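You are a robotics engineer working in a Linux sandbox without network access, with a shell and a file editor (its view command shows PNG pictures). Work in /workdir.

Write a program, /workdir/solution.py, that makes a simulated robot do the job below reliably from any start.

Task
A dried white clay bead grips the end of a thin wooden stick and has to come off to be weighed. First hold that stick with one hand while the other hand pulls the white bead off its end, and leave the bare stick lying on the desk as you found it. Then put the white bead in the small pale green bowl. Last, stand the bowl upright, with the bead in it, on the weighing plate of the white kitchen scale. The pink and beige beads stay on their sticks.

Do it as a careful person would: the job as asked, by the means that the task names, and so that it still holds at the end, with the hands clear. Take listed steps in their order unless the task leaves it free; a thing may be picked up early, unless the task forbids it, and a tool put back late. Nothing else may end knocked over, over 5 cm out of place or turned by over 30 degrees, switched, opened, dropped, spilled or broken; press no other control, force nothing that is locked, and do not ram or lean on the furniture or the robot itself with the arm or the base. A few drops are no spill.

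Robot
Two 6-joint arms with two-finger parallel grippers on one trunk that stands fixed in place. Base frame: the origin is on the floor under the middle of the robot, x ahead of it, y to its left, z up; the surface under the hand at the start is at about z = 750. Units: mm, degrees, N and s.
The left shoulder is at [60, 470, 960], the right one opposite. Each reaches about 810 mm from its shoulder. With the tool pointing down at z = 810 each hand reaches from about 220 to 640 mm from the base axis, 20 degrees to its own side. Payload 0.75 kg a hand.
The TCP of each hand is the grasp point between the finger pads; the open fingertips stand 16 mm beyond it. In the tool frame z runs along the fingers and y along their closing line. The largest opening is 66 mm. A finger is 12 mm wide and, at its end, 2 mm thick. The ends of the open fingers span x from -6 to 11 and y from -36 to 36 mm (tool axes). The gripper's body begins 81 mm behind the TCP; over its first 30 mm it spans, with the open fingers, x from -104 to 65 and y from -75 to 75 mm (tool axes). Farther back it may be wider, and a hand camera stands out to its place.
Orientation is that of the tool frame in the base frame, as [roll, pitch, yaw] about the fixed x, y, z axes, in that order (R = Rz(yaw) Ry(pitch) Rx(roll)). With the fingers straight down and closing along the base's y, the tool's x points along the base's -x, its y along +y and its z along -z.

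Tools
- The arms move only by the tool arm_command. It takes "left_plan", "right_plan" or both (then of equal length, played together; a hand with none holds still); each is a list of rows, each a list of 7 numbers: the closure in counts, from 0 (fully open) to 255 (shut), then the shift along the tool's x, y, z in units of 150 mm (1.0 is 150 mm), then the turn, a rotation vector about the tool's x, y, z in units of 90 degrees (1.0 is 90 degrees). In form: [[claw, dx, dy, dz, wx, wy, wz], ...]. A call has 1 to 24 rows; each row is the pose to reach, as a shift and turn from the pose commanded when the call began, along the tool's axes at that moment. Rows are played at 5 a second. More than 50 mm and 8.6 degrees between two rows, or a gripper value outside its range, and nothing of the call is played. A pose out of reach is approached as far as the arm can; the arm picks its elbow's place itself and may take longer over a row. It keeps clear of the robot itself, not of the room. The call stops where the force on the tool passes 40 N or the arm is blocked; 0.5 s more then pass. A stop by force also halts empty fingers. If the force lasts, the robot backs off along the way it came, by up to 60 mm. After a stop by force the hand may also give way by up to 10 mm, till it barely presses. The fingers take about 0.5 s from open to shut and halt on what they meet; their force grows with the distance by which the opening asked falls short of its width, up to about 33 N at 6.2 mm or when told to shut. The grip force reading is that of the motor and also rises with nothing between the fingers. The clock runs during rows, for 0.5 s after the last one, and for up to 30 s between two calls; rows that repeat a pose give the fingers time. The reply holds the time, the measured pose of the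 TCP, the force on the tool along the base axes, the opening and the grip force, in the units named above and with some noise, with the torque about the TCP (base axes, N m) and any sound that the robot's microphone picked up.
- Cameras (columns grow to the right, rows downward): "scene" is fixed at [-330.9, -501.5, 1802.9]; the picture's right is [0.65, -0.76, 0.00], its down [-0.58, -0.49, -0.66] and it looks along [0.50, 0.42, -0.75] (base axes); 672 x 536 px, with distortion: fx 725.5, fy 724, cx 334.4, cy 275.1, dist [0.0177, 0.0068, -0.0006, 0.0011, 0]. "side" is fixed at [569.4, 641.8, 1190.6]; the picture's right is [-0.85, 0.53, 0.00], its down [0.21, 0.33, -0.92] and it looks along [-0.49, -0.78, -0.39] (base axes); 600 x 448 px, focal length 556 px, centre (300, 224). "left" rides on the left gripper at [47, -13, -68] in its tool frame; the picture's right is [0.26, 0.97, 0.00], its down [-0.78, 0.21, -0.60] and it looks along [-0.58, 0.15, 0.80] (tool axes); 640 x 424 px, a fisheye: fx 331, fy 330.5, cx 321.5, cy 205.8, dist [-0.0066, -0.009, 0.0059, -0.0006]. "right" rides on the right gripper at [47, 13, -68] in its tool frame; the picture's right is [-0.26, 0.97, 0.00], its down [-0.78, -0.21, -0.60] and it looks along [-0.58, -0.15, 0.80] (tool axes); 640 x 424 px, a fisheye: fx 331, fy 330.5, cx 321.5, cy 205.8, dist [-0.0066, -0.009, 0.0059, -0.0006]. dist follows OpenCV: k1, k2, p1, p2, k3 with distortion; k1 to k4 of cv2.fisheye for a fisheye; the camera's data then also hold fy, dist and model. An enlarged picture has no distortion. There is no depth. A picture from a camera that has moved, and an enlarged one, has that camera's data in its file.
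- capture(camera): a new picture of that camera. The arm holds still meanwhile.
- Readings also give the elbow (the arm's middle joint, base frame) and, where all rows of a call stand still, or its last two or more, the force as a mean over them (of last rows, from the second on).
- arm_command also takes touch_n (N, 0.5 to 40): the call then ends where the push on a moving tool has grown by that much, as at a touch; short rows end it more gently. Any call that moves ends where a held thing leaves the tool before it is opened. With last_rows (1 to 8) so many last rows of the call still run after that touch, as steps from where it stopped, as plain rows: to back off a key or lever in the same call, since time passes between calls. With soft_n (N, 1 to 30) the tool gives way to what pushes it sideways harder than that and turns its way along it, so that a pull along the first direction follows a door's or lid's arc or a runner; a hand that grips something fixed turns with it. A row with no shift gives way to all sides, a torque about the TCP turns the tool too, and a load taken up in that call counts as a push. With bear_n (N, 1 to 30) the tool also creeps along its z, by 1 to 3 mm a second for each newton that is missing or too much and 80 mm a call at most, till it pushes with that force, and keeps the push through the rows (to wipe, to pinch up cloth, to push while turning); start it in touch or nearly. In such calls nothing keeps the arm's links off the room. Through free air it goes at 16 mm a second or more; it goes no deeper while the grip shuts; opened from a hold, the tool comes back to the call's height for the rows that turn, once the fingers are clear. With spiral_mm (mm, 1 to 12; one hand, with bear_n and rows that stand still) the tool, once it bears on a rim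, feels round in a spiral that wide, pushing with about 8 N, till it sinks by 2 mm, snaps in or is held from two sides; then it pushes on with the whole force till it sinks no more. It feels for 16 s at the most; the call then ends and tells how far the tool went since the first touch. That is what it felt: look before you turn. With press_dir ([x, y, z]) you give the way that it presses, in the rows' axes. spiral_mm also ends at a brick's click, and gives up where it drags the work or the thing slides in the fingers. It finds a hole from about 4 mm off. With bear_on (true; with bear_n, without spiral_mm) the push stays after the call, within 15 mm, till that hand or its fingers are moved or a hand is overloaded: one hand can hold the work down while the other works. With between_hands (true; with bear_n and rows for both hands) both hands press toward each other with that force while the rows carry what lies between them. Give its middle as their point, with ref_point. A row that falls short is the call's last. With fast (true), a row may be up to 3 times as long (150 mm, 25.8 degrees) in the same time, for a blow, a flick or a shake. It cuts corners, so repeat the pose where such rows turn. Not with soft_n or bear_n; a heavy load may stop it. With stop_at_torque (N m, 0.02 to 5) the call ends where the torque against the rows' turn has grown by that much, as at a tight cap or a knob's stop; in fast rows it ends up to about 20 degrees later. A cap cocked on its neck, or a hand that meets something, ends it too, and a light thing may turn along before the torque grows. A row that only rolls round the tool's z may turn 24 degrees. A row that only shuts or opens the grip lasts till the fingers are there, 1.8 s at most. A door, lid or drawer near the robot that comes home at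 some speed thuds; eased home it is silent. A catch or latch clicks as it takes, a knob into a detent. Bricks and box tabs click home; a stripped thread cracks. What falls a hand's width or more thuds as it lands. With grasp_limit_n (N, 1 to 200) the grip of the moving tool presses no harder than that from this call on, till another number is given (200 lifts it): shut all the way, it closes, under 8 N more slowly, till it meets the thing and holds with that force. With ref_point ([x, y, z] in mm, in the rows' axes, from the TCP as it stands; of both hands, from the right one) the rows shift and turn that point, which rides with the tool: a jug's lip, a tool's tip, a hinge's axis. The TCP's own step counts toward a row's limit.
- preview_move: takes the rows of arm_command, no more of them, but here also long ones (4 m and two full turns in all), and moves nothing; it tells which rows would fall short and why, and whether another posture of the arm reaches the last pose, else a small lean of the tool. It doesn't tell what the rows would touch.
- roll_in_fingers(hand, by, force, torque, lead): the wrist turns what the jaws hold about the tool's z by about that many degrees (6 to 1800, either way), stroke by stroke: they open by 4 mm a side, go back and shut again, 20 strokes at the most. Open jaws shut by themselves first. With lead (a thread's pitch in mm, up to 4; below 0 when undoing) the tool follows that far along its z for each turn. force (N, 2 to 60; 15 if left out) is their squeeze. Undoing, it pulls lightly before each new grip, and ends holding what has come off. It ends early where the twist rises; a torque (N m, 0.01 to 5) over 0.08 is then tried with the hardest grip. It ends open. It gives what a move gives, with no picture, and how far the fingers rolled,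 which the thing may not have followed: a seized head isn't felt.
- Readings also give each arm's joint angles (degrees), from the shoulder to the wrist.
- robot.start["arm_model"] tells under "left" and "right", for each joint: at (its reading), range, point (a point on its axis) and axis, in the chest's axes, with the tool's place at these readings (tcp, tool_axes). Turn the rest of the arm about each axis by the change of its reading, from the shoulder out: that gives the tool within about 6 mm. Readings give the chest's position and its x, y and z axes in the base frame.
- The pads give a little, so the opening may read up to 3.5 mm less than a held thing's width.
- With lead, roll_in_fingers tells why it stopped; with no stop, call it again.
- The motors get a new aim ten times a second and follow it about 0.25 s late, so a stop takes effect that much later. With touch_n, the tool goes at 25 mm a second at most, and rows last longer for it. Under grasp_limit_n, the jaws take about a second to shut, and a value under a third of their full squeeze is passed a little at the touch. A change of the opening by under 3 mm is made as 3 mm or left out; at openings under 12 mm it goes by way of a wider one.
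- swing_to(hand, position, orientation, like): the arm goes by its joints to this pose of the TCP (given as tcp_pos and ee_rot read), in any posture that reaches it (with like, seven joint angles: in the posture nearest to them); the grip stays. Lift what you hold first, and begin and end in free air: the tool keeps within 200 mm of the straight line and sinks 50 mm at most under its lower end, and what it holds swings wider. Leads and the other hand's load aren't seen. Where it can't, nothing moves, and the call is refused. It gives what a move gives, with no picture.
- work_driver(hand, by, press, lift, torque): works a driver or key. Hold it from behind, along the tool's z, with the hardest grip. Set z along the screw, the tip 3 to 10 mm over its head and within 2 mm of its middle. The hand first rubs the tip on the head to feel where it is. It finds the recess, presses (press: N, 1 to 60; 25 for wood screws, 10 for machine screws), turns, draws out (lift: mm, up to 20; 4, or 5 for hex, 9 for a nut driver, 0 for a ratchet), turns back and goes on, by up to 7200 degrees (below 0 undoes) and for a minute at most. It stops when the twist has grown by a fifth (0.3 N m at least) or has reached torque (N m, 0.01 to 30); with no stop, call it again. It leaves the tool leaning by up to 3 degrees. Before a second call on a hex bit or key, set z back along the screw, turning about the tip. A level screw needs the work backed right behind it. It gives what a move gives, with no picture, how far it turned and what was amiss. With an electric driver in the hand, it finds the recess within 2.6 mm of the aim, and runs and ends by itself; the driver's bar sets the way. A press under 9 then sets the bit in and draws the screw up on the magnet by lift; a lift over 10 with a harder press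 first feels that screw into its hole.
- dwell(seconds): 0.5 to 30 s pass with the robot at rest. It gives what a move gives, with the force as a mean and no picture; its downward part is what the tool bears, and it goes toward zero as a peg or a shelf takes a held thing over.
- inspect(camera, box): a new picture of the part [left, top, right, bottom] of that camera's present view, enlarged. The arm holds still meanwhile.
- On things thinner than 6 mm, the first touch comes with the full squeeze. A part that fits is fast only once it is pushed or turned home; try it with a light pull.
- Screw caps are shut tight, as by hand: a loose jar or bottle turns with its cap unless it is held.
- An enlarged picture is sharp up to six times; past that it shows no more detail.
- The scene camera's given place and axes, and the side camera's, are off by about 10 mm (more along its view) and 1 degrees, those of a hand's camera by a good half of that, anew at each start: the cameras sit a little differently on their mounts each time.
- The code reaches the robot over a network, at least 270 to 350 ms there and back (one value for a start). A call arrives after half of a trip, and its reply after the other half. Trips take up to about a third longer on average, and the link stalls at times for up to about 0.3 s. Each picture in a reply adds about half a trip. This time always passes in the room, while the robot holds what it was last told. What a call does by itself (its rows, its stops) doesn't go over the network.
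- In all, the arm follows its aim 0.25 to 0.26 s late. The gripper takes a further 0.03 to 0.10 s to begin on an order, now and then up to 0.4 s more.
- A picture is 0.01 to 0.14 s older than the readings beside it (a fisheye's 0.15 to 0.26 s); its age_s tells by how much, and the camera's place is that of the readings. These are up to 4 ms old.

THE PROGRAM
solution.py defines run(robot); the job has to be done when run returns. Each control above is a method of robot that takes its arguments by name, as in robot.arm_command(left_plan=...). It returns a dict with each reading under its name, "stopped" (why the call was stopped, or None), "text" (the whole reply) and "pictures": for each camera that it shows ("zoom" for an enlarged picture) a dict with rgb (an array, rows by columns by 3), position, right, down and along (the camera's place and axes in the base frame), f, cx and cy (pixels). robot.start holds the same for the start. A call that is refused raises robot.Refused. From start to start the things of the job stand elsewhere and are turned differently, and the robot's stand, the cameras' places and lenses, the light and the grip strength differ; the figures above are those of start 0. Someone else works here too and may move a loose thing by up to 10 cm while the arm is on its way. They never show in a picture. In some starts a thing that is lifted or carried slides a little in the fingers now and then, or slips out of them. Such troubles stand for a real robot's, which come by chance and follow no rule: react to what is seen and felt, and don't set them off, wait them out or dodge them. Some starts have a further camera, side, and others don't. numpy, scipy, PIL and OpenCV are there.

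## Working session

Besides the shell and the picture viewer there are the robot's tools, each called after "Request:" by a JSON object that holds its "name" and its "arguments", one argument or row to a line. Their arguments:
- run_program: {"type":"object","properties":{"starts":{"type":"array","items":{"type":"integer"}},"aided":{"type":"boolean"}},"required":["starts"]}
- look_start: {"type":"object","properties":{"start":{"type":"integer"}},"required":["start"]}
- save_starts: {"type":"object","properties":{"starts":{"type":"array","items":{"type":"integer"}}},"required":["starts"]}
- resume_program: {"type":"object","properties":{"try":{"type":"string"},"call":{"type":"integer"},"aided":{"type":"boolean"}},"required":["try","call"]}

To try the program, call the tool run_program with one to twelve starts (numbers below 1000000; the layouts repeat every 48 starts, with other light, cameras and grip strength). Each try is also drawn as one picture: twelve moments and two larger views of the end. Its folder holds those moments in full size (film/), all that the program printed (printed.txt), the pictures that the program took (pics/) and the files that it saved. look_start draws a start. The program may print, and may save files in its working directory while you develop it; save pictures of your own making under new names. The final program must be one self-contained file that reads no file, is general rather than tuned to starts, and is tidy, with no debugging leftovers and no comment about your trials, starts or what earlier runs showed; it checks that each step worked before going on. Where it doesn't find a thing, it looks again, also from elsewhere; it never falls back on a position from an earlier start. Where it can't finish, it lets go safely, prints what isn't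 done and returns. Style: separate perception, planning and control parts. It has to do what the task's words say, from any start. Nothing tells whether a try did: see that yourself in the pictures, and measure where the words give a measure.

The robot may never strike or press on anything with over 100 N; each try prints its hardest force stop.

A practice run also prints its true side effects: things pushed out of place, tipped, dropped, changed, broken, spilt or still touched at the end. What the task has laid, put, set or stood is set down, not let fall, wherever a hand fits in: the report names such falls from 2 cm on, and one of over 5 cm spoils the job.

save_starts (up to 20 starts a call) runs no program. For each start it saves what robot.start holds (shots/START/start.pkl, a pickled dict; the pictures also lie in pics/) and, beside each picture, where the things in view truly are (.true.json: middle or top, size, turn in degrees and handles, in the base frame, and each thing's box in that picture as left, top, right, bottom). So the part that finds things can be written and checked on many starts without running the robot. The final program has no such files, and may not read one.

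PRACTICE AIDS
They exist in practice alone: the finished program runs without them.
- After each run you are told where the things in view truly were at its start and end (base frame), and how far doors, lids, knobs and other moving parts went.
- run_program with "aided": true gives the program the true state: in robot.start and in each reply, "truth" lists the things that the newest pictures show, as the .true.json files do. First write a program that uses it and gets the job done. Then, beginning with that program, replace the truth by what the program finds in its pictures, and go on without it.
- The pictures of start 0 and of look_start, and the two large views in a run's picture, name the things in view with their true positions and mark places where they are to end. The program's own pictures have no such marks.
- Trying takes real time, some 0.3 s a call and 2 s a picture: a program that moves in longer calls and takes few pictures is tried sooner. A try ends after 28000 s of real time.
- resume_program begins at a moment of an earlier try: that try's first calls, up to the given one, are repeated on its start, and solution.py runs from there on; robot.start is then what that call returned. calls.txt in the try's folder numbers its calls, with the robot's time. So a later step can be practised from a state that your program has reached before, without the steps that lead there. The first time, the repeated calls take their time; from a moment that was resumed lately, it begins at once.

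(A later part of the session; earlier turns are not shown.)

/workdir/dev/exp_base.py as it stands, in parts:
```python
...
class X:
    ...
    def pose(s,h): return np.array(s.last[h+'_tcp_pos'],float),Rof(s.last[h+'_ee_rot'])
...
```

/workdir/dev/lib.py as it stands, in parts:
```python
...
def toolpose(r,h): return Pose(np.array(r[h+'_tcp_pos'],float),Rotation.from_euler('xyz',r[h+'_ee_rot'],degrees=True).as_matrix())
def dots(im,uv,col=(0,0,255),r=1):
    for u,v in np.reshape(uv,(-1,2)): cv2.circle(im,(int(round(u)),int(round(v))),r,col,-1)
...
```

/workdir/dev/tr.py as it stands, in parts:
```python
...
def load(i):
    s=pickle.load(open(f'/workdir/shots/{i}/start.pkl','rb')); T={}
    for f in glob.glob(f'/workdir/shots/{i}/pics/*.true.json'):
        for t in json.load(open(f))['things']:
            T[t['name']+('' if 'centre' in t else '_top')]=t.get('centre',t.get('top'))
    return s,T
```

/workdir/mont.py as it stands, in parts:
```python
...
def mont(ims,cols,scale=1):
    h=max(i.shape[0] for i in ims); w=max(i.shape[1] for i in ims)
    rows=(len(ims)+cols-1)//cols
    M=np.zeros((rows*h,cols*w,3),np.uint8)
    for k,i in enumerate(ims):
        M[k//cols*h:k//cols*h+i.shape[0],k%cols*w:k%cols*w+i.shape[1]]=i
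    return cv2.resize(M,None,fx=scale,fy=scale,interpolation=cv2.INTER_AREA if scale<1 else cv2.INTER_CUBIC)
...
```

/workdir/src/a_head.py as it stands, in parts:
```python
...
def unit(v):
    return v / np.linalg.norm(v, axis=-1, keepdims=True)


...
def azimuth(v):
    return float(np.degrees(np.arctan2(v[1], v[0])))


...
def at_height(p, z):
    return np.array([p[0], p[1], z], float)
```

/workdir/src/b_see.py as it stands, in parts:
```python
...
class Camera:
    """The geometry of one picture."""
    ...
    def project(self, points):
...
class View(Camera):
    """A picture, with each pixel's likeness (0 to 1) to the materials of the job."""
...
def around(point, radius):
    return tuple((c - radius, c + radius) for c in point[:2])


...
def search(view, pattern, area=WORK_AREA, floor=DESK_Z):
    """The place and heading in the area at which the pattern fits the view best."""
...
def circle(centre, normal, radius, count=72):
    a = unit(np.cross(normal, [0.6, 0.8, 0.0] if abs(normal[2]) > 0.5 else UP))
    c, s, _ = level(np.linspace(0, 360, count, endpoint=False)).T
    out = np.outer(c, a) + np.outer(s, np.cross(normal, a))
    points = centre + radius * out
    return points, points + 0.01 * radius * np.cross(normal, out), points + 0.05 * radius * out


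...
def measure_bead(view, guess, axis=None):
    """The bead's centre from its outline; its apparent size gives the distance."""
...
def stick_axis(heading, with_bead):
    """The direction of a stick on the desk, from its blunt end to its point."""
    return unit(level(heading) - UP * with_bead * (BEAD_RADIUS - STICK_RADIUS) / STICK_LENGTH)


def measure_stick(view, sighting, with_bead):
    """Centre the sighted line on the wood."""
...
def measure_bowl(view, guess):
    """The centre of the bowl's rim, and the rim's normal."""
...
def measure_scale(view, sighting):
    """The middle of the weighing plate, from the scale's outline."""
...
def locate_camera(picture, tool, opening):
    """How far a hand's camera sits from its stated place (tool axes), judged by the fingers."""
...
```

```bash
cd /workdir; cat dev/lib.py; echo ------; cat dev/exp_base.py; echo ------; cat dev/show.py; echo -----; cat dev/tr.py; echo ----; cat dev/mont.py mont.py 2>/dev/null
```

```text
import sys,glob,pickle,json,time
sys.path[:0]=['/workdir','/workdir/dev']
for _f in sorted(glob.glob('/workdir/src/*.py')): exec(compile(open(_f).read(),_f,'exec'))
from mont import mont
from tr import load
np.set_printoptions(precision=1,suppress=True,linewidth=170)
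def toolpose(r,h): return Pose(np.array(r[h+'_tcp_pos'],float),Rotation.from_euler('xyz',r[h+'_ee_rot'],degrees=True).as_matrix())
def dots(im,uv,col=(0,0,255),r=1):
    for u,v in np.reshape(uv,(-1,2)): cv2.circle(im,(int(round(u)),int(round(v))),r,col,-1)
def readpic(f):
    p=json.load(open(f[:-4]+'.json')); p['rgb']=cv2.imread(f)[:,:,::-1].copy(); return p
------
import numpy as np, cv2, pickle, time, os
from scipy.spatial.transform import Rotation as Rot
np.set_printoptions(precision=1, suppress=True, linewidth=150)
def Rof(rpy): return Rot.from_euler('xyz', rpy, degrees=True).as_matrix()
def RZ(a): return Rot.from_euler('z',a,degrees=True).as_matrix()
def RV(v): return Rot.from_rotvec(np.asarray(v,float),degrees=True).as_matrix()
def LOG(R): return Rot.from_matrix(R).as_rotvec(degrees=True)
DOWN=np.diag([-1.,1,-1])
class X:
    def __init__(s,robot):
        s.r=robot; s.last=robot.start; s.claw={'left':0,'right':0}; s.shots=[]
        s.cmd={h:s.pose(h) for h in s.claw}
    def pose(s,h): return np.array(s.last[h+'_tcp_pos'],float),Rof(s.last[h+'_ee_rot'])
    def go(s,goals,step=30,astep=7,hold=1,tag='',**kw):
        n=1; D={}
        for h,(p,R) in goals.items():
            p0,R0=s.cmd[h]; d=R0.T@(np.array(p,float)-p0); w=LOG(R0.T@R); D[h]=(d,w)
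            n=max(n,int(np.ceil(np.linalg.norm(d)/step)),int(np.ceil(np.linalg.norm(w)/astep)))
        if n+hold>24:
            mid={h:(s.cmd[h][0]+s.cmd[h][1]@D[h][0]/2,s.cmd[h][1]@RV(D[h][1]/2)) for h in goals}
            s.go(mid,step,astep,0,tag,**kw); return s.go(goals,step,astep,hold,tag,**kw)
        plans={h+'_plan':[[s.claw[h],*(d*min(k,n)/n/150),*(w*min(k,n)/n/90)] for k in range(1,n+hold+1)] for h,(d,w) in D.items()}
        plans={k:[[float(x) for x in r] for r in v] for k,v in plans.items()}
        s.last=s.r.arm_command(**plans,**kw)
        for h,(p,R) in goals.items(): s.cmd[h]=(np.array(p,float),R)
        s.show(goals,tag); return s.last
    def show(s,hands,tag=''):
        for h in hands:
            p,R=s.pose(h); L=s.last
            print(f"{tag:8s} t={L['t']:.1f} {h[0]} p",p,'err',p-s.cmd[h][0],'rot',LOG(R@s.cmd[h][1].T),'F',L[h+'_force'],'w',L[h+'_gripper_width'],'g',L[h+'_grasp_force'],'q',np.round(L[h+'_joint angles']).astype(int),L['stopped'] or '')
    def grip(s,h,c,n=3,**kw):
        s.claw[h]=c; return s.go({h:s.cmd[h]},hold=n-1,tag='grip',**kw)
    def cap(s,*cams,tag=''):
        for c in cams:
            r=s.r.capture(camera=c); s.shots.append((tag,c,r))
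        return r
    def save(s):
        pickle.dump((s.r.start,s.shots),open('shots.pkl','wb'))
def truth(r,name):
    for t in r['truth']:
        if t['name']==name and 'centre' in t: return t
class Kin:
    def __init__(s,start,h):
        m=start['arm_model'][h]; use=[0,1,3,4,5,6]; s.use=use
        C=np.array(start['chest axes'],float).T; c=np.array([0,0,960.])
        s.q0=np.array(m['at'])[use]; s.rng=np.array(m['range'])[use]
        s.pt=np.array(m['point'])[use]@C.T+c; s.ax=np.array(m['axis'])[use]@C.T; s.ax/=np.linalg.norm(s.ax,axis=1)[:,None]
        s.p0=C@np.array(m['tcp'])+c; s.R0=Rot.from_matrix(C@np.array(m['tool_axes']).T).as_matrix()
    def fk(s,q,jac=False):
        R=np.eye(3); t=np.zeros(3); A=[];P=[]
        for a,p,d in zip(s.ax,s.pt,np.asarray(q)-s.q0):
            A.append(R@a); P.append(R@p+t)
            Q=cv2.Rodrigues(a*np.radians(d))[0]; t=t+R@(p-Q@p); R=R@Q
        p=R@s.p0+t; R=R@s.R0
        if not jac: return p,R
        A=np.array(A); J=np.vstack([np.cross(A,p-np.array(P)).T*np.pi/180,A.T])
        return p,R,J
    def ik(s,p,R,q):
        q=np.array(q,float); W=np.array([1,1,1,4,4,4.])
        for i in range(60):
            p1,R1,J=s.fk(q,True); e=np.r_[p-p1,LOG(R@R1.T)]*W; J=J*W[:,None]
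            if np.linalg.norm(e)<0.01: break
            d=np.linalg.solve(J.T@J+0.01*np.eye(6),J.T@e); q=np.clip(q+d*min(1,15/np.abs(d).max()),s.rng[:,0],s.rng[:,1])
        return q,np.linalg.norm(e)
class Cam:
    def __init__(s,pic):
        s.rgb=pic['rgb']; s.c=np.array(pic['position'],float)
        s.R=Rot.from_matrix(np.array([pic['right'],pic['down'],pic['along']],float).T).as_matrix()
        s.K=np.array([[pic['f'],0,pic['cx']],[0,pic.get('fy',pic['f']),pic['cy']],[0,0,1.]])
        s.fish=pic.get('model')=='fisheye'; s.d=np.array(pic.get('dist',np.zeros(5)),float)
    def proj(s,P):
        v=(np.asarray(P,float)-s.c)@s.R; x,y,z=v[...,0],v[...,1],v[...,2]; k=s.d
        if s.fish:
            r=np.hypot(x,y)+1e-9; t=np.arctan2(r,z); t2=t*t
            g=t*(1+t2*(k[0]+t2*(k[1]+t2*(k[2]+t2*k[3]))))/r; x,y=x*g,y*g
        else:
            z=np.maximum(z,1e-3); x,y=x/z,y/z; r2=np.minimum(x*x+y*y,2); g=1+r2*(k[0]+r2*(k[1]+r2*k[4]))
            x,y=x*g+2*k[2]*x*y+k[3]*(r2+2*x*x),y*g+k[2]*(r2+2*y*y)+2*k[3]*x*y
        return np.stack([x*s.K[0,0]+s.K[0,2],y*s.K[1,1]+s.K[1,2]],-1)
    def ray(s,uv):
        uv=np.asarray(uv,float); a=uv.reshape(-1,1,2)
        n=(cv2.fisheye.undistortPoints(a,s.K,s.d) if s.fish else cv2.undistortPoints(a,s.K,s.d)).reshape(-1,2)
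        v=np.c_[n,np.ones(len(n))]@s.R.T; v/=np.linalg.norm(v,axis=1)[:,None]
        return v.reshape(uv.shape[:-1]+(3,))
------
import sys,cv2,glob,numpy as np
sys.path.insert(0,'/workdir')
from mont import mont
d=sys.argv[1]; cols=int(sys.argv[2]); sc=float(sys.argv[3])
ims=[]
for n in sys.argv[4:]:
    for f in sorted(glob.glob(f'{d}/pics/{n}*.png')):
        im=cv2.imread(f); cv2.putText(im,f.split('/')[-1][:-4],(5,25),0,0.8,(0,0,255),2); ims.append(im)
cv2.imwrite('/tmp/m.png',mont(ims,cols,sc))
-----
import pickle,json,glob
def load(i):
    s=pickle.load(open(f'/workdir/shots/{i}/start.pkl','rb')); T={}
    for f in glob.glob(f'/workdir/shots/{i}/pics/*.true.json'):
        for t in json.load(open(f))['things']:
            T[t['name']+('' if 'centre' in t else '_top')]=t.get('centre',t.get('top'))
    return s,T
----
import sys,pickle,numpy as np,cv2
def mont(ims,cols,scale=1):
    h=max(i.shape[0] for i in ims); w=max(i.shape[1] for i in ims)
    rows=(len(ims)+cols-1)//cols
    M=np.zeros((rows*h,cols*w,3),np.uint8)
    for k,i in enumerate(ims):
        M[k//cols*h:k//cols*h+i.shape[0],k%cols*w:k%cols*w+i.shape[1]]=i
    return cv2.resize(M,None,fx=scale,fy=scale,interpolation=cv2.INTER_AREA if scale<1 else cv2.INTER_CUBIC)
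if __name__=='__main__':
    cam=sys.argv[1]; ids=list(map(int,sys.argv[2].split(',')))
    ims=[]
    for i in ids:
        s=pickle.load(open(f'shots/{i}/start.pkl','rb'))
        im=s['pictures'][cam]['rgb'][:,:,::-1].copy()
        cv2.putText(im,str(i),(5,25),0,0.9,(0,0,255),2)
        ims.append(im)
    cv2.imwrite('/tmp/m.png',mont(ims,3))
```

View /workdir/start0/pics/000_scene.png

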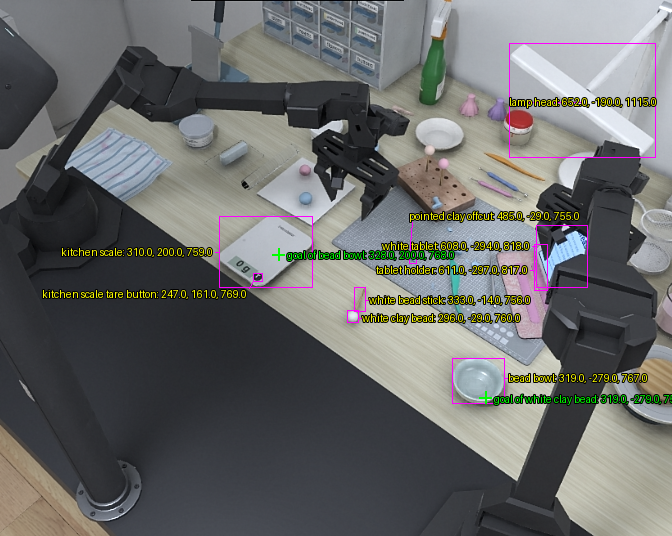

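View /workdir/start0/pics/000_side.png

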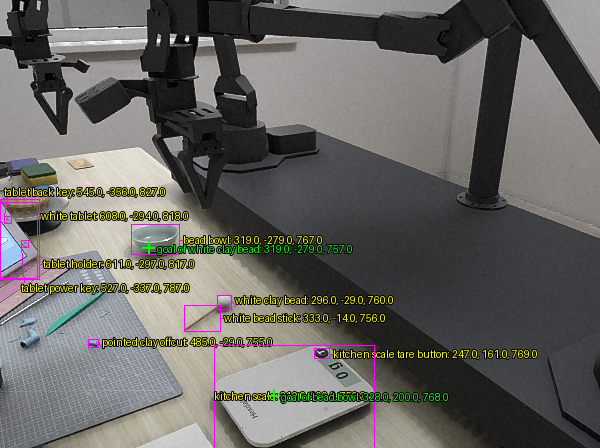

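```bash
cd /workdir; cat solution.py; ls runs/006_start2 runs/006_start2/pics; cat runs/006_start2/printed.txt | cut -c1-220
```

```text
import numpy as np, cv2, pickle, time, os
from scipy.spatial.transform import Rotation as Rot
np.set_printoptions(precision=1, suppress=True, linewidth=150)
def Rof(rpy): return Rot.from_euler('xyz', rpy, degrees=True).as_matrix()
def RZ(a): return Rot.from_euler('z',a,degrees=True).as_matrix()
def RV(v): return Rot.from_rotvec(np.asarray(v,float),degrees=True).as_matrix()
def LOG(R): return Rot.from_matrix(R).as_rotvec(degrees=True)
DOWN=np.diag([-1.,1,-1])
class X:
    def __init__(s,robot):
        s.r=robot; s.last=robot.start; s.claw={'left':0,'right':0}; s.shots=[]
        s.cmd={h:s.pose(h) for h in s.claw}
    def pose(s,h): return np.array(s.last[h+'_tcp_pos'],float),Rof(s.last[h+'_ee_rot'])
    def go(s,goals,step=30,astep=7,hold=1,tag='',**kw):
        n=1; D={}
        for h,(p,R) in goals.items():
            p0,R0=s.cmd[h]; d=R0.T@(np.array(p,float)-p0); w=LOG(R0.T@R); D[h]=(d,w)
            n=max(n,int(np.ceil(np.linalg.norm(d)/step)),int(np.ceil(np.linalg.norm(w)/astep)))
        if n+hold>24:
            mid={h:(s.cmd[h][0]+s.cmd[h][1]@D[h][0]/2,s.cmd[h][1]@RV(D[h][1]/2)) for h in goals}
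            s.go(mid,step,astep,0,tag,**kw); return s.go(goals,step,astep,hold,tag,**kw)
        plans={h+'_plan':[[s.claw[h],*(d*min(k,n)/n/150),*(w*min(k,n)/n/90)] for k in range(1,n+hold+1)] for h,(d,w) in D.items()}
        plans={k:[[float(x) for x in r] for r in v] for k,v in plans.items()}
        s.last=s.r.arm_command(**plans,**kw)
        for h,(p,R) in goals.items(): s.cmd[h]=(np.array(p,float),R)
        s.show(goals,tag); return s.last
    def show(s,hands,tag=''):
        for h in hands:
            p,R=s.pose(h); L=s.last
            print(f"{tag:8s} t={L['t']:.1f} {h[0]} p",p,'err',p-s.cmd[h][0],'rot',LOG(R@s.cmd[h][1].T),'F',L[h+'_force'],'w',L[h+'_gripper_width'],'g',L[h+'_grasp_force'],'q',np.round(L[h+'_joint angles']).astype(int),L['stopped'] or '')
    def grip(s,h,c,n=3,**kw):
        s.claw[h]=c; return s.go({h:s.cmd[h]},hold=n-1,tag='grip',**kw)
    def cap(s,*cams,tag=''):
        for c in cams:
            r=s.r.capture(camera=c); s.shots.append((tag,c,r))
        return r
    def save(s):
        pickle.dump((s.r.start,s.shots),open('shots.pkl','wb'))
def truth(r,name):
    for t in r['truth']:
        if t['name']==name and 'centre' in t: return t
class Kin:
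    def __init__(s,start,h):
        m=start['arm_model'][h]; use=[0,1,3,4,5,6]; s.use=use
        C=np.array(start['chest axes'],float).T; c=np.array([0,0,960.])
        s.q0=np.array(m['at'])[use]; s.rng=np.array(m['range'])[use]
        s.pt=np.array(m['point'])[use]@C.T+c; s.ax=np.array(m['axis'])[use]@C.T; s.ax/=np.linalg.norm(s.ax,axis=1)[:,None]
        s.p0=C@np.array(m['tcp'])+c; s.R0=Rot.from_matrix(C@np.array(m['tool_axes']).T).as_matrix()
    def fk(s,q,jac=False):
        R=np.eye(3); t=np.zeros(3); A=[];P=[]
        for a,p,d in zip(s.ax,s.pt,np.asarray(q)-s.q0):
            A.append(R@a); P.append(R@p+t)
            Q=cv2.Rodrigues(a*np.radians(d))[0]; t=t+R@(p-Q@p); R=R@Q
        p=R@s.p0+t; R=R@s.R0
        if not jac: return p,R
        A=np.array(A); J=np.vstack([np.cross(A,p-np.array(P)).T*np.pi/180,A.T])
        return p,R,J
    def ik(s,p,R,q):
        q=np.array(q,float); W=np.array([1,1,1,4,4,4.])
        for i in range(60):
            p1,R1,J=s.fk(q,True); e=np.r_[p-p1,LOG(R@R1.T)]*W; J=J*W[:,None]
            if np.linalg.norm(e)<0.01: break
            d=np.linalg.solve(J.T@J+0.01*np.eye(6),J.T@e); q=np.clip(q+d*min(1,15/np.abs(d).max()),s.rng[:,0],s.rng[:,1])
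        return q,np.linalg.norm(e)
class Cam:
    def __init__(s,pic):
        s.rgb=pic['rgb']; s.c=np.array(pic['position'],float)
        s.R=Rot.from_matrix(np.array([pic['right'],pic['down'],pic['along']],float).T).as_matrix()
        s.K=np.array([[pic['f'],0,pic['cx']],[0,pic.get('fy',pic['f']),pic['cy']],[0,0,1.]])
        s.fish=pic.get('model')=='fisheye'; s.d=np.array(pic.get('dist',np.zeros(5)),float)
    def proj(s,P):
        v=(np.asarray(P,float)-s.c)@s.R; x,y,z=v[...,0],v[...,1],v[...,2]; k=s.d
        if s.fish:
            r=np.hypot(x,y)+1e-9; t=np.arctan2(r,z); t2=t*t
            g=t*(1+t2*(k[0]+t2*(k[1]+t2*(k[2]+t2*k[3]))))/r; x,y=x*g,y*g
        else:
            z=np.maximum(z,1e-3); x,y=x/z,y/z; r2=np.minimum(x*x+y*y,2); g=1+r2*(k[0]+r2*(k[1]+r2*k[4]))
            x,y=x*g+2*k[2]*x*y+k[3]*(r2+2*x*x),y*g+k[2]*(r2+2*y*y)+2*k[3]*x*y
        return np.stack([x*s.K[0,0]+s.K[0,2],y*s.K[1,1]+s.K[1,2]],-1)
    def ray(s,uv):
        uv=np.asarray(uv,float); a=uv.reshape(-1,1,2)
        n=(cv2.fisheye.undistortPoints(a,s.K,s.d) if s.fish else cv2.undistortPoints(a,s.K,s.d)).reshape(-1,2)
        v=np.c_[n,np.ones(len(n))]@s.R.T; v/=np.linalg.norm(v,axis=1)[:,None]
        return v.reshape(uv.shape[:-1]+(3,))
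def tilt(R,toward,deg):
    t=np.array([toward[0],toward[1],0.]); t/=np.linalg.norm(t)
    return RV(np.cross([0,0,1],t)*deg)@R
def run(robot):
    x=X(robot); x.show=lambda *a:None
    K={h:Kin(robot.start,h) for h in x.claw}
    S={'left':np.array([60,470,960.]),'right':np.array([60,-470,960.])}
    def fit(h,p,R):
        for a in range(0,50,3):
            R1=tilt(R,S[h]-p,a); q,e=K[h].ik(p,R1,K[h].q0)
            if e<0.1 and q[2]>28: return p,R1
        return p,R1
    def go(h,p,R,tag,*cams):
        x.go({h:fit(h,np.array(p,float),R)}); x.cap(h,*cams,tag=tag)
    st,bd,bo=[np.array(truth(robot.start,n)['centre']) for n in('white bead stick','white clay bead','bead bowl')]
    sc=st+[-5,214,12]
    x.go({'left':([300,230,950],DOWN),'right':([300,-260,950],DOWN)})
    R=RZ(22)@DOWN; u=RZ(22)[:,0]
    go('left',bd+[0,0,130],R,'stick')
    go('left',bd+u*15+[0,0,65],R,'stick')
    go('left',bd+u*35+[0,0,35],R,'stick')
    x.shots.append(('zoom','zoom',robot.inspect(camera='left',box=[240,0,440,132])))
    x.go({'left':fit('left',bd+[0,0,130],R)})
    Rl=RZ(-50)@DOWN
    go('left',sc+[-20,20,170],Rl,'scale')
    go('left',sc+[-25,30,90],tilt(Rl,S['left']-sc,20),'scale')
    x.go({'left':([300,300,950],DOWN)})
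    a=np.degrees(np.arctan2(*(bo-S['right'])[1::-1])); v=RZ(a)[:,0]; Rr=RZ(a)@DOWN
    go('right',bo+[0,0,150],Rr,'bowl')
    go('right',bo+[0,0,70],Rr,'bowl')
    x.shots.append(('zoom','zoom',robot.inspect(camera='right',box=[180,0,460,185])))
    Rr=tilt(RZ(a-90)@DOWN,-v,20)
    go('right',bo-v*60+[0,0,110],Rr,'bowl')
    go('right',bo-v*50+[0,0,55],Rr,'bowl')
    x.save()
runs/006_start2:
calls.txt
film
film.png
pics
printed.txt
shots.pkl
solution.py

runs/006_start2/pics:
000_left.json
000_left.png
000_right.json
000_right.png
000_scene.json
000_scene.png
000_side.json
000_side.png
004_left.json
004_left.png
006_left.json
006_left.png
008_left.json
008_left.png
009_zoom.json
009_zoom.png
014_left.json
014_left.png
016_left.json
016_left.png
020_right.json
020_right.png
023_right.json
023_right.png
024_zoom.json
024_zoom.png
027_right.json
027_right.png
029_right.json
029_right.png
```

```bash
cd /workdir; cat > dev/t_fine.py <<'E'
exec(open('/workdir/dev/lib.py').read())
ims=[]
for s in (2,7,9,12,15,39):
    start,shots=pickle.load(open(f'runs/006_start{s}/shots.pkl','rb'))
    _,T=load(s)
    sh={}
    for h in('left','right'):
        sh[h],c=locate_camera(start['pictures'][h],toolpose(start,h),start[h+'_gripper_width'])
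    print('start',s,sh)
    for k,(tag,cam,r) in enumerate(shots):
        if cam=='zoom': continue
        pic=r['pictures'][cam]
        cam0=Camera(pic)
        # tool rotation from the camera axes
        c0=Camera(start['pictures'][cam]); t0=toolpose(start,cam)
        R=cam0.axes@c0.axes.T@t0.R
        t=time.time()
        v=View(pic,R@sh[cam])
        im=pic['rgb'][:,:,::-1].copy()
        if tag=='stick':
            bd=np.array(T['white clay bead'])
            S=search(v,BEAD_ON_STICK,around(bd,90))
            B=measure_bead(v,S.p+[0,0,2],stick_axis(S.heading,True))
            S2=measure_stick(v,S._replace(p=B.p),True)
            print(k,tag,'search',S.p-bd,S.heading,round(S.score,2),'bead',B.p-bd,round(B.score,2),'stick',S2.p-bd,round(S2.heading,1),round(time.time()-t,2))
            dots(im,v.project(circle(B.p,unit(v.position-B.p),11)[0][::3]))
            dots(im,v.project(S2.p+np.outer(np.arange(0,80,5),stick_axis(S2.heading,True))),(0,255,0))
        if tag=='scale':
            sc=np.array(T['kitchen scale pan_top'])
            S=search(v,SCALE,around(sc,90)); M=measure_scale(v,S)
            print(k,tag,S.p-sc,S.heading,round(S.score,2),M.p-sc,round(M.heading,1),round(M.score,2),round(time.time()-t,2))
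            dots(im,v.project(M.p),r=3)
        if tag=='bowl':
            bo=at_height(T['bead bowl'],783)
            S=search(v,BOWL,around(bo,120)); M,n=measure_bowl(v,S.p)
            print(k,tag,S.p-bo,round(S.score,2),M.p-bo,n*57,round(M.score,2),round(time.time()-t,2))
            dots(im,v.project(circle(M.p,n,BOWL_RADIUS)[0]))
        ims.append(im)
cv2.imwrite('/tmp/m.png',mont(ims[:18],4,0.75))
E
python3 dev/t_fine.py
```

```text
start 2 {'left': array([ 7.8, -2.5, -5.9]), 'right': array([-6.3,  3.4, -1.3])}
0 stick search [-6.   9.  -1.5] 24.0 0.77 bead [-5.3  8.3  1.9] 1.0 stick [-5.1  7.7  1.9] 26.3 0.42
1 stick search [-3.   7.5 -1.5] 24.0 0.8 bead [-1.6  7.2  0.3] 1.0 stick [-1.3  6.7  0.3] 26.3 0.4
2 stick search [ 1.5  6.  -1.5] 24.0 0.84 bead [0.3 4.3 1.9] 1.0 stick [0.4 3.9 1.9] 26.4 0.39
4 scale [-10.   2.   0.] 6.0 0.74 [-7.3  3.5 -0.9] 5.3 0.83 0.48
5 scale [-6. 10.  0.] 12.0 0.52 [ 0.   8.5 -3.6] 5.9 0.7 0.49
6 bowl [3. 0. 0.] 0.71 [-1.7  3.6  1.4] [ 1.5  2.3 56.9] 0.8 0.06
7 bowl [ 0. -3.  0.] 0.7 [-0.7  2.   0.3] [ 1.8  2.4 56.9] 0.78 0.06
9 bowl [ 0. -3.  0.] 0.7 [-2.1  1.8  1. ] [-1.1 -0.  57. ] 0.63 0.06
10 bowl [ 0. -6.  0.] 0.7 [-1.7  0.7  0.3] [-1.4 -0.1 57. ] 0.63 0.06
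start 7 {'left': array([-0.3, -7.4, -0.2]), 'right': array([-5.4,  5. ,  3.2])}
0 stick search [ 1.5  7.5 -1.5] 20.0 0.78 bead [ 3.1  8.2 -1.1] 1.0 stick [ 3.3  7.8 -1.1] 21.3 0.39
1 stick search [ 1.5  6.  -1.5] 20.0 0.84 bead [ 1.8  6.4 -0.9] 1.0 stick [ 2.   5.9 -0.9] 21.2 0.39
2 stick search [ 4.5  6.  -1.5] 20.0 0.87 bead [ 1.1  5.3 -1.2] 1.0 stick [ 1.2  4.8 -1.2] 21.1 0.39
4 scale [ 2. 10.  0.] 0.0 0.73 [ 1.  10.6 -2.7] -1.2 0.79 0.48
5 scale [-6.  6.  0.] 6.0 0.34 [-1.   3.4 -4.7] -1.8 0.68 0.48
6 bowl [3. 0. 0.] 0.72 [-0.7  0.6  1.2] [ 1.7  1.2 57. ] 0.91 0.05
7 bowl [ 3. -3.  0.] 0.7 [-1.5  0.4  0.3] [-0.  1. 57.] 0.69 0.05
9 bowl [ 0. -6.  0.] 0.73 [-0.1 -0.7  0.2] [ 1.1 -0.9 57. ] 0.79 0.05
10 bowl [ 0. -6.  0.] 0.72 [ 0.3 -1.2  0. ] [ 1.3 -1.  57. ] 0.73 0.05
start 9 {'left': array([-8. ,  7.6,  0.9]), 'right': array([-7.4,  7. , -0.5])}
0 stick search [ 4.5  6.  -1.5] 20.0 0.84 bead [ 2.5  4.6 -0.8] 1.0 stick [ 2.4  4.9 -0.8] 20.2 0.38
1 stick search [ 3.   4.5 -1.5] 20.0 0.87 bead [ 2.1  3.7 -1.1] 1.0 stick [ 2.   3.8 -1.1] 20.2 0.39
2 stick search [ 1.5  4.5 -1.5] 20.0 0.81 bead [ 1.8  3.8 -1.8] 0.83 stick [ 1.7  3.9 -1.8] 20.1 0.39
4 scale [-2.  2.  0.] 0.0 0.52 [-1.7  3.4 -2. ] -1.4 0.59 0.47
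5 scale [-6.  6.  0.] 6.0 0.33 [-2.1  2.5 -1.4] -0.7 0.41 0.48
6 bowl [3. 9. 0.] 0.75 [-0.9  7.4  1.3] [-0.7 -0.  57. ] 1.0 0.05
7 bowl [  9. -18.   0.] 0.72 [  4.6 -19.1  -0.4] [-0.4 -1.3 57. ] 0.87 0.05
9 bowl [ 15. -72.   0.] 0.78 [ 15.8 -66.1   2.2] [ 0.  -1.2 57. ] 1.0 0.05
10 bowl [ 15. -72.   0.] 0.75 [ 16.  -67.2   1.3] [-0.  -0.9 57. ] 0.99 0.05
start 12 {'left': array([-0.6,  5.9,  8.3]), 'right': array([2.3, 2.3, 2.6])}
0 stick search [ 3.  -4.5 -1.5] 24.0 0.79 bead [ 2.  -3.4  1. ] 1.0 stick [ 2.  -3.4  1. ] 22.2 0.39
1 stick search [ 1.5 -1.5 -1.5] 20.0 0.82 bead [ 0.7 -3.1 -0.6] 1.0 stick [ 0.7 -3.1 -0.6] 22.0 0.39
2 stick search [ 1.5 -1.5 -1.5] 20.0 0.79 bead [ 0.3 -3.  -1.6] 1.0 stick [ 0.3 -3.1 -1.6] 22.0 0.38
4 scale [ 2. -2.  0.] 0.0 0.69 [ 3.4  0.6 -1.7] 0.4 0.81 0.47
5 scale [-2. -6.  0.] 0.0 0.57 [ 0.8 -2.8 -0.7] 0.0 0.7 0.47
6 bowl [ 15. -24.   0.] 0.74 [ 10.2 -21.1  -0.6] [-0.2  6.5 56.6] 1.0 0.05
7 bowl [  6. -15.   0.] 0.76 [  6.2 -12.4  -1.6] [-0.4  5.3 56.8] 0.99 0.04
9 bowl [ -3. -12.   0.] 0.76 [ 0.5 -9.2 -7.9] [-0.3  4.9 56.8] 1.0 0.05
10 bowl [-6. -6.  0.] 0.72 [-3.2 -3.  -7.9] [ 0.3  4.4 56.8] 0.94 0.05
start 15 {'left': array([-2.1,  2.9, -9.2]), 'right': array([-0.4,  0.5,  3.6])}
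0 stick search [ 1.5 10.5 -1.5] 24.0 0.79 bead [ 1.  11.2 -2.2] 1.0 stick [ 0.9 11.3 -2.2] 23.6 0.38
1 stick search [ 0.   7.5 -1.5] 24.0 0.81 bead [ 2.3  9.2 -1.6] 1.0 stick [ 2.2  9.4 -1.6] 23.5 0.38
2 stick search [ 4.5  6.  -1.5] 24.0 0.83 bead [ 3.5  6.5 -1.5] 1.0 stick [ 3.5  6.6 -1.5] 23.5 0.38
4 scale [-2. 14.  0.] 6.0 0.64 [ 0.1 11.5 -3.9] 1.6 0.77 0.48
5 scale [-6. 10.  0.] 6.0 0.36 [ 2.   7.3 -6.5] 1.0 0.65 0.48
6 bowl [6. 0. 0.] 0.73 [1.6 0.8 1.1] [-0.   0.8 57. ] 1.0 0.06
7 bowl [ 3. -3.  0.] 0.69 [ 0.2 -0.1  0.3] [-0.2  0.3 57. ] 1.0 0.05
9 bowl [ 3. -3.  0.] 0.71 [-0.4  0.5  1.5] [-0.7 -0.4 57. ] 0.88 0.05
10 bowl [ 0. -3.  0.] 0.68 [-1.5  0.4  1.4] [-0.5 -0.5 57. ] 0.8 0.05
start 39 {'left': array([13.6,  1.8, -8.9]), 'right': array([-0.1, -4.5, -0.8])}
0 stick search [ 3.   0.  -1.5] 20.0 0.74 bead [ 3.5  0.7 -0.6] 1.0 stick [ 3.7  0.3 -0.6] 20.0 0.39
1 stick search [ 3.   0.  -1.5] 20.0 0.8 bead [ 0.9  0.4 -1.4] 1.0 stick [ 1.1  0.  -1.4] 19.7 0.39
2 stick search [ 3.   0.  -1.5] 20.0 0.82 bead [-0.2  0.  -2.7] 1.0 stick [-0.1 -0.4 -2.7] 19.9 0.39
4 scale [2. 6. 0.] 0.0 0.76 [ 4.3  6.2 -1.6] -2.0 0.86 0.47
5 scale [-2.  2.  0.] 0.0 0.61 [ 0.  -0.  -2.3] -1.6 0.72 0.47
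6 bowl [-9. 12.  0.] 0.7 [-13.6  14.6   3.7] [ 1.7 -0.4 57. ] 0.63 0.06
7 bowl [ 24. -39.   0.] 0.69 [ 25.1 -34.7  -2.6] [ 1.3 -2.3 56.9] 0.74 0.05
9 bowl [ 51. -72.   0.] 0.77 [ 49.2 -66.8   2.9] [-0.1 -2.3 57. ] 0.86 0.05
10 bowl [ 54. -75.   0.] 0.75 [ 50.8 -69.2   2.4] [-0.4 -2.5 56.9] 0.83 0.06
```

View /tmp/m.png

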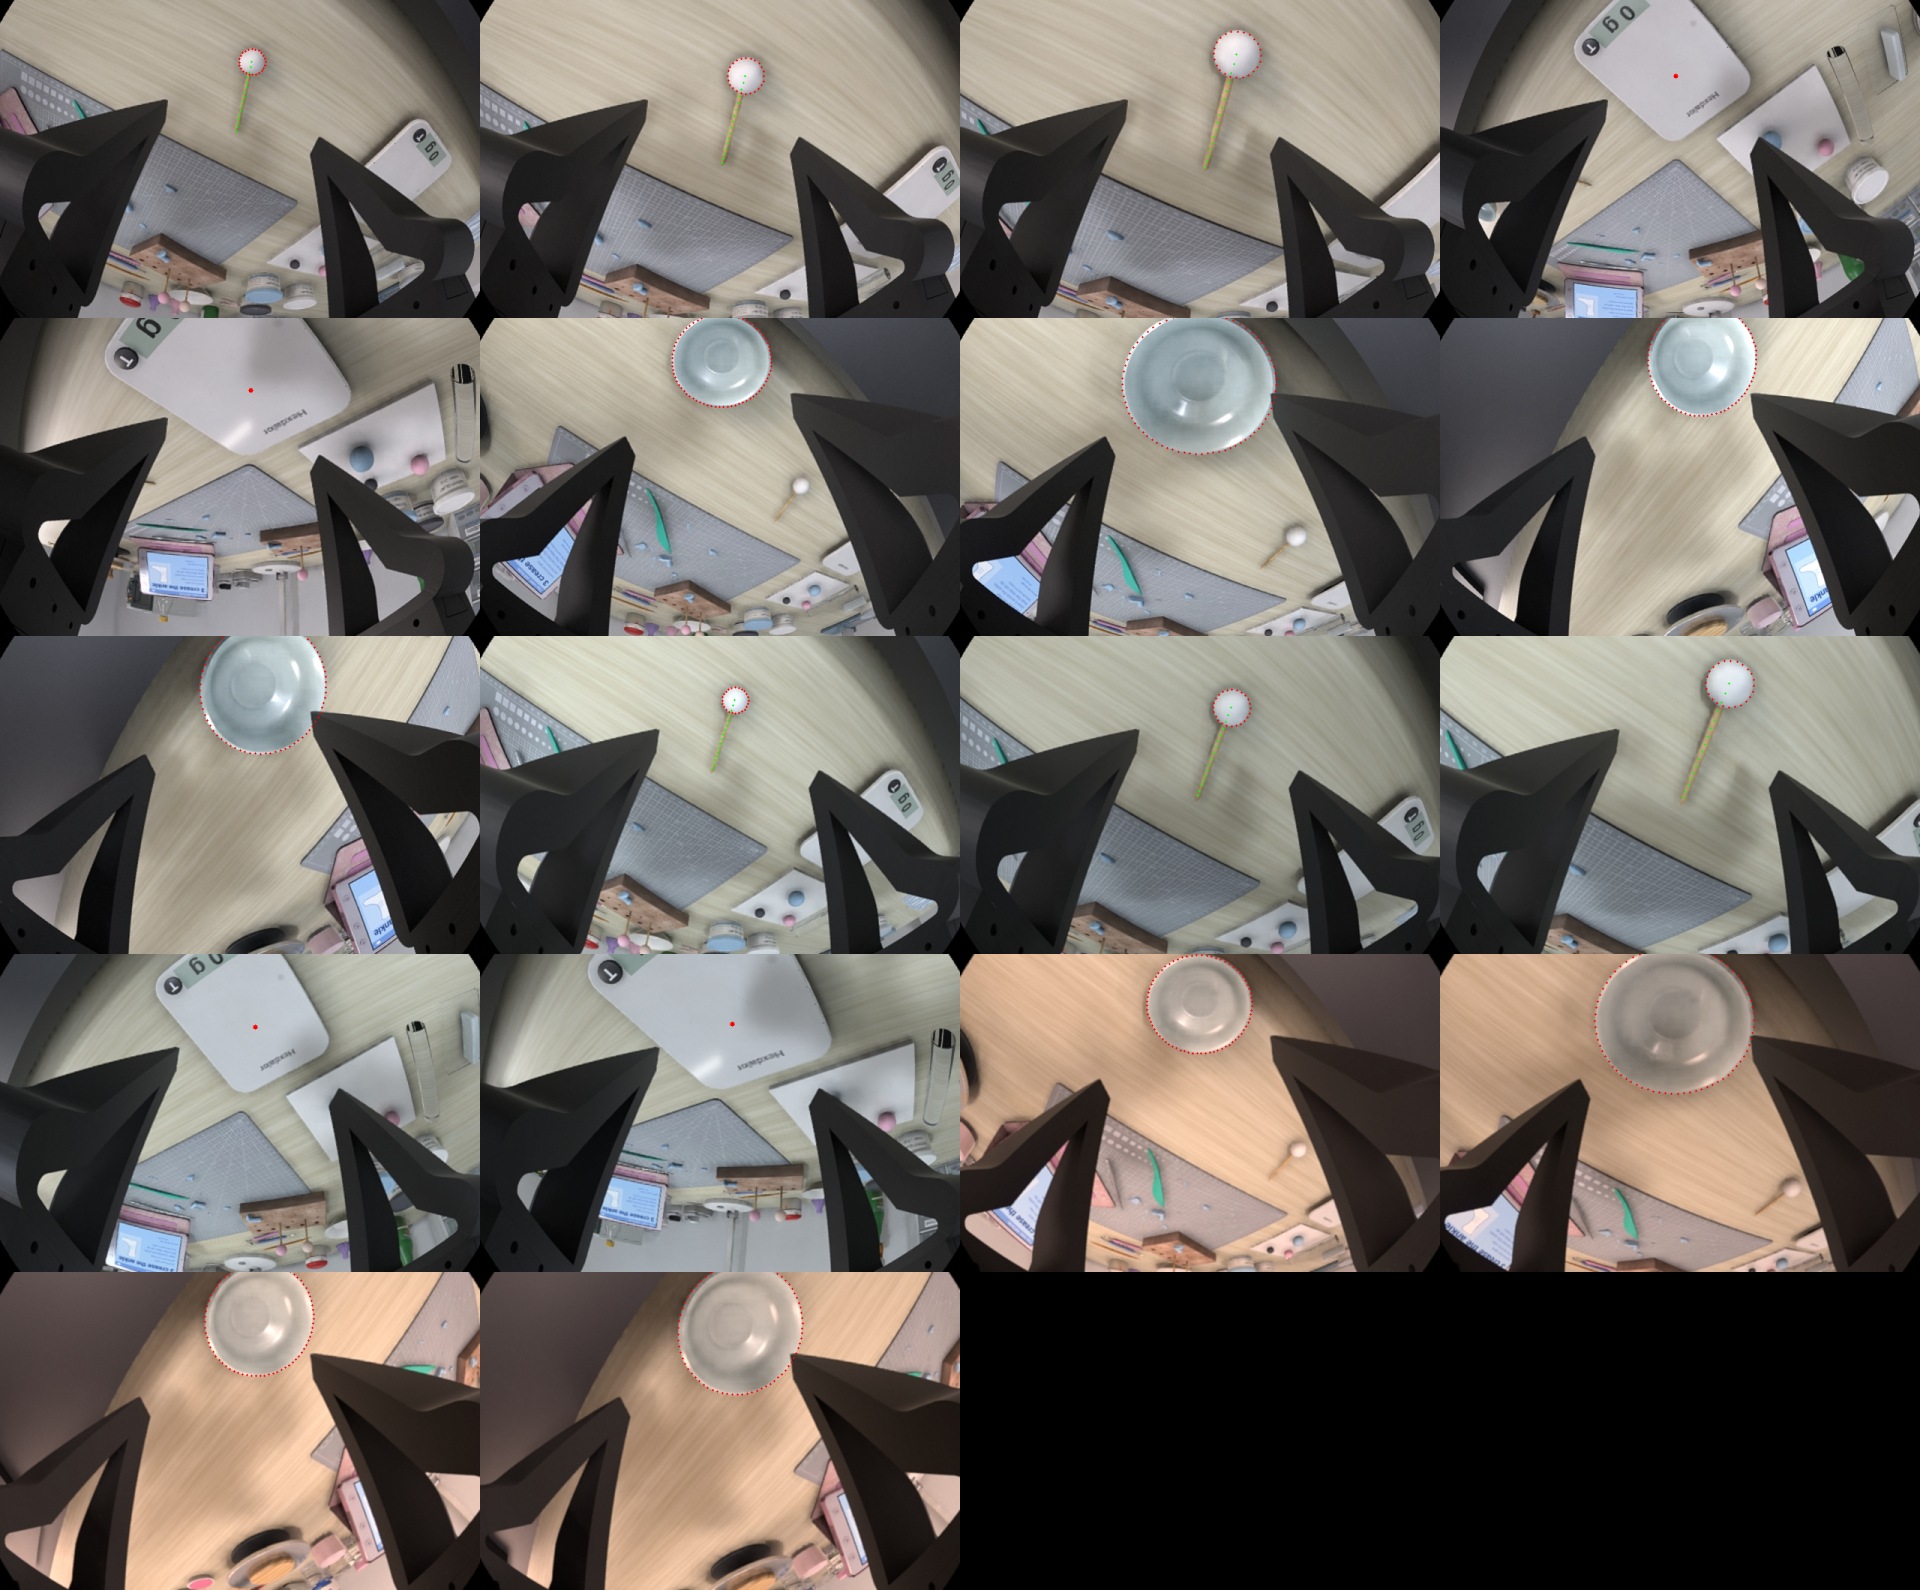

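```bash
cd /workdir; cat > /tmp/k.py <<'E'
exec(open('/workdir/dev/lib.py').read())
s,T=load(0)
for h in('left','right'):
    print(h,s['arm_model'][h])
SH={'left':np.array([60,470,960.]),'right':np.array([60,-470,960.])}
A,B,H=305.8,300,199.7
def ik(h,pose):
    w=pose.p-H*pose.R[:,2]-SH[h]
    r=np.hypot(*w[:2]); bend=np.arccos((w@w-A*A-B*B)/(2*A*B))
    t1=-np.arctan2(w[2],r)-np.arctan2(B*np.sin(bend),A+B*np.cos(bend))
    az=azimuth(w); t1,bend=np.degrees([t1,bend])
    F=Rotation.from_euler('ZY',[az,90+t1+bend],degrees=True).as_matrix()
    return np.r_[az,t1,bend,Rotation.from_matrix(F.T@pose.R).as_euler('ZYZ',degrees=True)]
for i in (0,1,5,9,20):
    s,T=load(i)
    for h in('left','right'):
        print(i,h,ik(h,toolpose(s,h)),np.array(s[h+'_joint angles'])[[0,1,3,4,5,6]],s['chest position'])
E
python3 /tmp/k.py; cat runs/006_start9/calls.txt | cut -c1-200 | head -20
```

```text
left {'at': [56.52, 38.55, 0.0, 49.6, 0.08, 92.72, 56.41], 'range': [[-175.0, 175.0], [-104.0, 70.0], [0.0, 0.0], [2.0, 178.0], [-175.0, 175.0], [-105.0, 126.0], [-175.0, 175.0]], 'point': [[60.0, 470.0, -48.0], [60.0, 470.0, 0.0], [60.0, 470.0, 0.0], [188.8, 275.2, 197.5], [299.1, 108.5, 204.0], [354.3, 25.2, 207.2], [353.3, 26.4, 102.5]], 'axis': [[0.0, 0.0, -1.0], [0.834, 0.5517, 0.0], [0.0, 0.0, 0.0], [0.834, 0.5517, 0.0], [-0.5514, 0.8336, -0.0323], [0.8341, 0.5517, -0.0014], [0.0095, -0.0118, 0.9999]], 'slides': [False, False, False, False, False, False, False], 'tcp': [352.4, 27.5, 7.5], 'tool_axes': [[-1.0, 0.0011, 0.0087], [0.0012, 0.9999, 0.0118], [-0.0087, 0.0118, -0.9999]]}
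right {'at': [21.47, 12.47, 0.0, 86.82, 0.07, 81.4, 21.28], 'range': [[-175.0, 175.0], [-104.0, 70.0], [0.0, 0.0], [2.0, 178.0], [-175.0, 175.0], [-105.0, 126.0], [-175.0, 175.0]], 'point': [[60.0, -470.0, -48.0], [60.0, -470.0, 0.0], [60.0, -470.0, 0.0], [174.4, -425.0, 280.1], [358.1, -352.8, 247.8], [449.9, -316.6, 231.6], [448.7, -317.0, 126.9]], 'axis': [[0.0, 0.0, 1.0], [-0.366, 0.9306, 0.0], [0.0, 0.0, 0.0], [-0.366, 0.9306, 0.0], [0.9184, 0.3612, -0.1614], [-0.3658, 0.9307, 0.0012], [-0.0115, -0.0033, -0.9999]], 'slides': [False, False, False, False, False, False, False], 'tcp': [447.7, -317.3, 31.9], 'tool_axes': [[-0.9999, -0.0023, 0.0107], [-0.0024, 1.0, -0.0033], [-0.0107, -0.0033, -0.9999]]}
0 left [-56.5 -40.2  38.3  -0.   92.7 -56.4] [56.5 38.5 49.6  0.1 92.7 56.4] [0.1, -0.1, 960.1]
0 right [ 21.5 -66.3  75.6   0.   81.4  21.4] [21.5 12.5 86.8  0.1 81.4 21.3] [0.1, -0.1, 960.1]
1 left [-50.3 -70.5  71.   -0.1  90.2 -50.3] [50.3  8.2 82.3  0.2 90.1 50.3] [-0.1, -0.0, 960.0]
1 right [ 60.4 -62.7  58.5  -0.1  94.9  60.3] [60.4 16.1 69.7  0.  95.  60.3] [-0.1, -0.0, 960.0]
5 left [-50.3 -70.1  66.5  -0.   94.4 -50.3] [50.3  8.7 77.8  0.  94.3 50.3] [-0.2, 0.2, 960.0]
5 right [ 60.6 -60.9  72.1  -0.1  79.5  60.6] [60.5 17.9 83.3  0.  79.5 60.5] [-0.2, 0.2, 960.0]
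9 left [-60.8 -58.6  48.    0.1 101.3 -60.7] [ 60.8  20.2  59.3   0.  101.3  60.7] [0.1, 0.0, 959.9]
9 right [ 59.8 -69.5  63.5   0.   96.7  59.7] [59.8  9.2 74.7  0.1 96.7 59.6] [0.1, 0.0, 959.9]
20 left [-42.2 -65.2  70.4   0.   85.5 -42.1] [42.1 13.5 81.7  0.  85.5 42. ] [-0.2, 0.1, 960.0]
20 right [ 51.4 -64.5  70.   -0.1  85.3  51.3] [51.4 14.2 81.2  0.  85.2 51.2] [-0.2, 0.1, 960.0]
1 2.3 s arm_command
2 5.7 s arm_command
3 6.0 s capture
4 8.0 s arm_command
5 8.3 s capture
6 10.0 s arm_command
7 10.5 s capture
8 11.0 s inspect
9 12.7 s arm_command
10 16.0 s arm_command
11 16.3 s capture
12 18.2 s arm_command
13 18.6 s capture
14 21.5 s arm_command
15 24.0 s arm_command
16 24.3 s capture
17 26.1 s arm_command
18 26.5 s capture
19 27.1 s inspect
20 31.1 s arm_command
```

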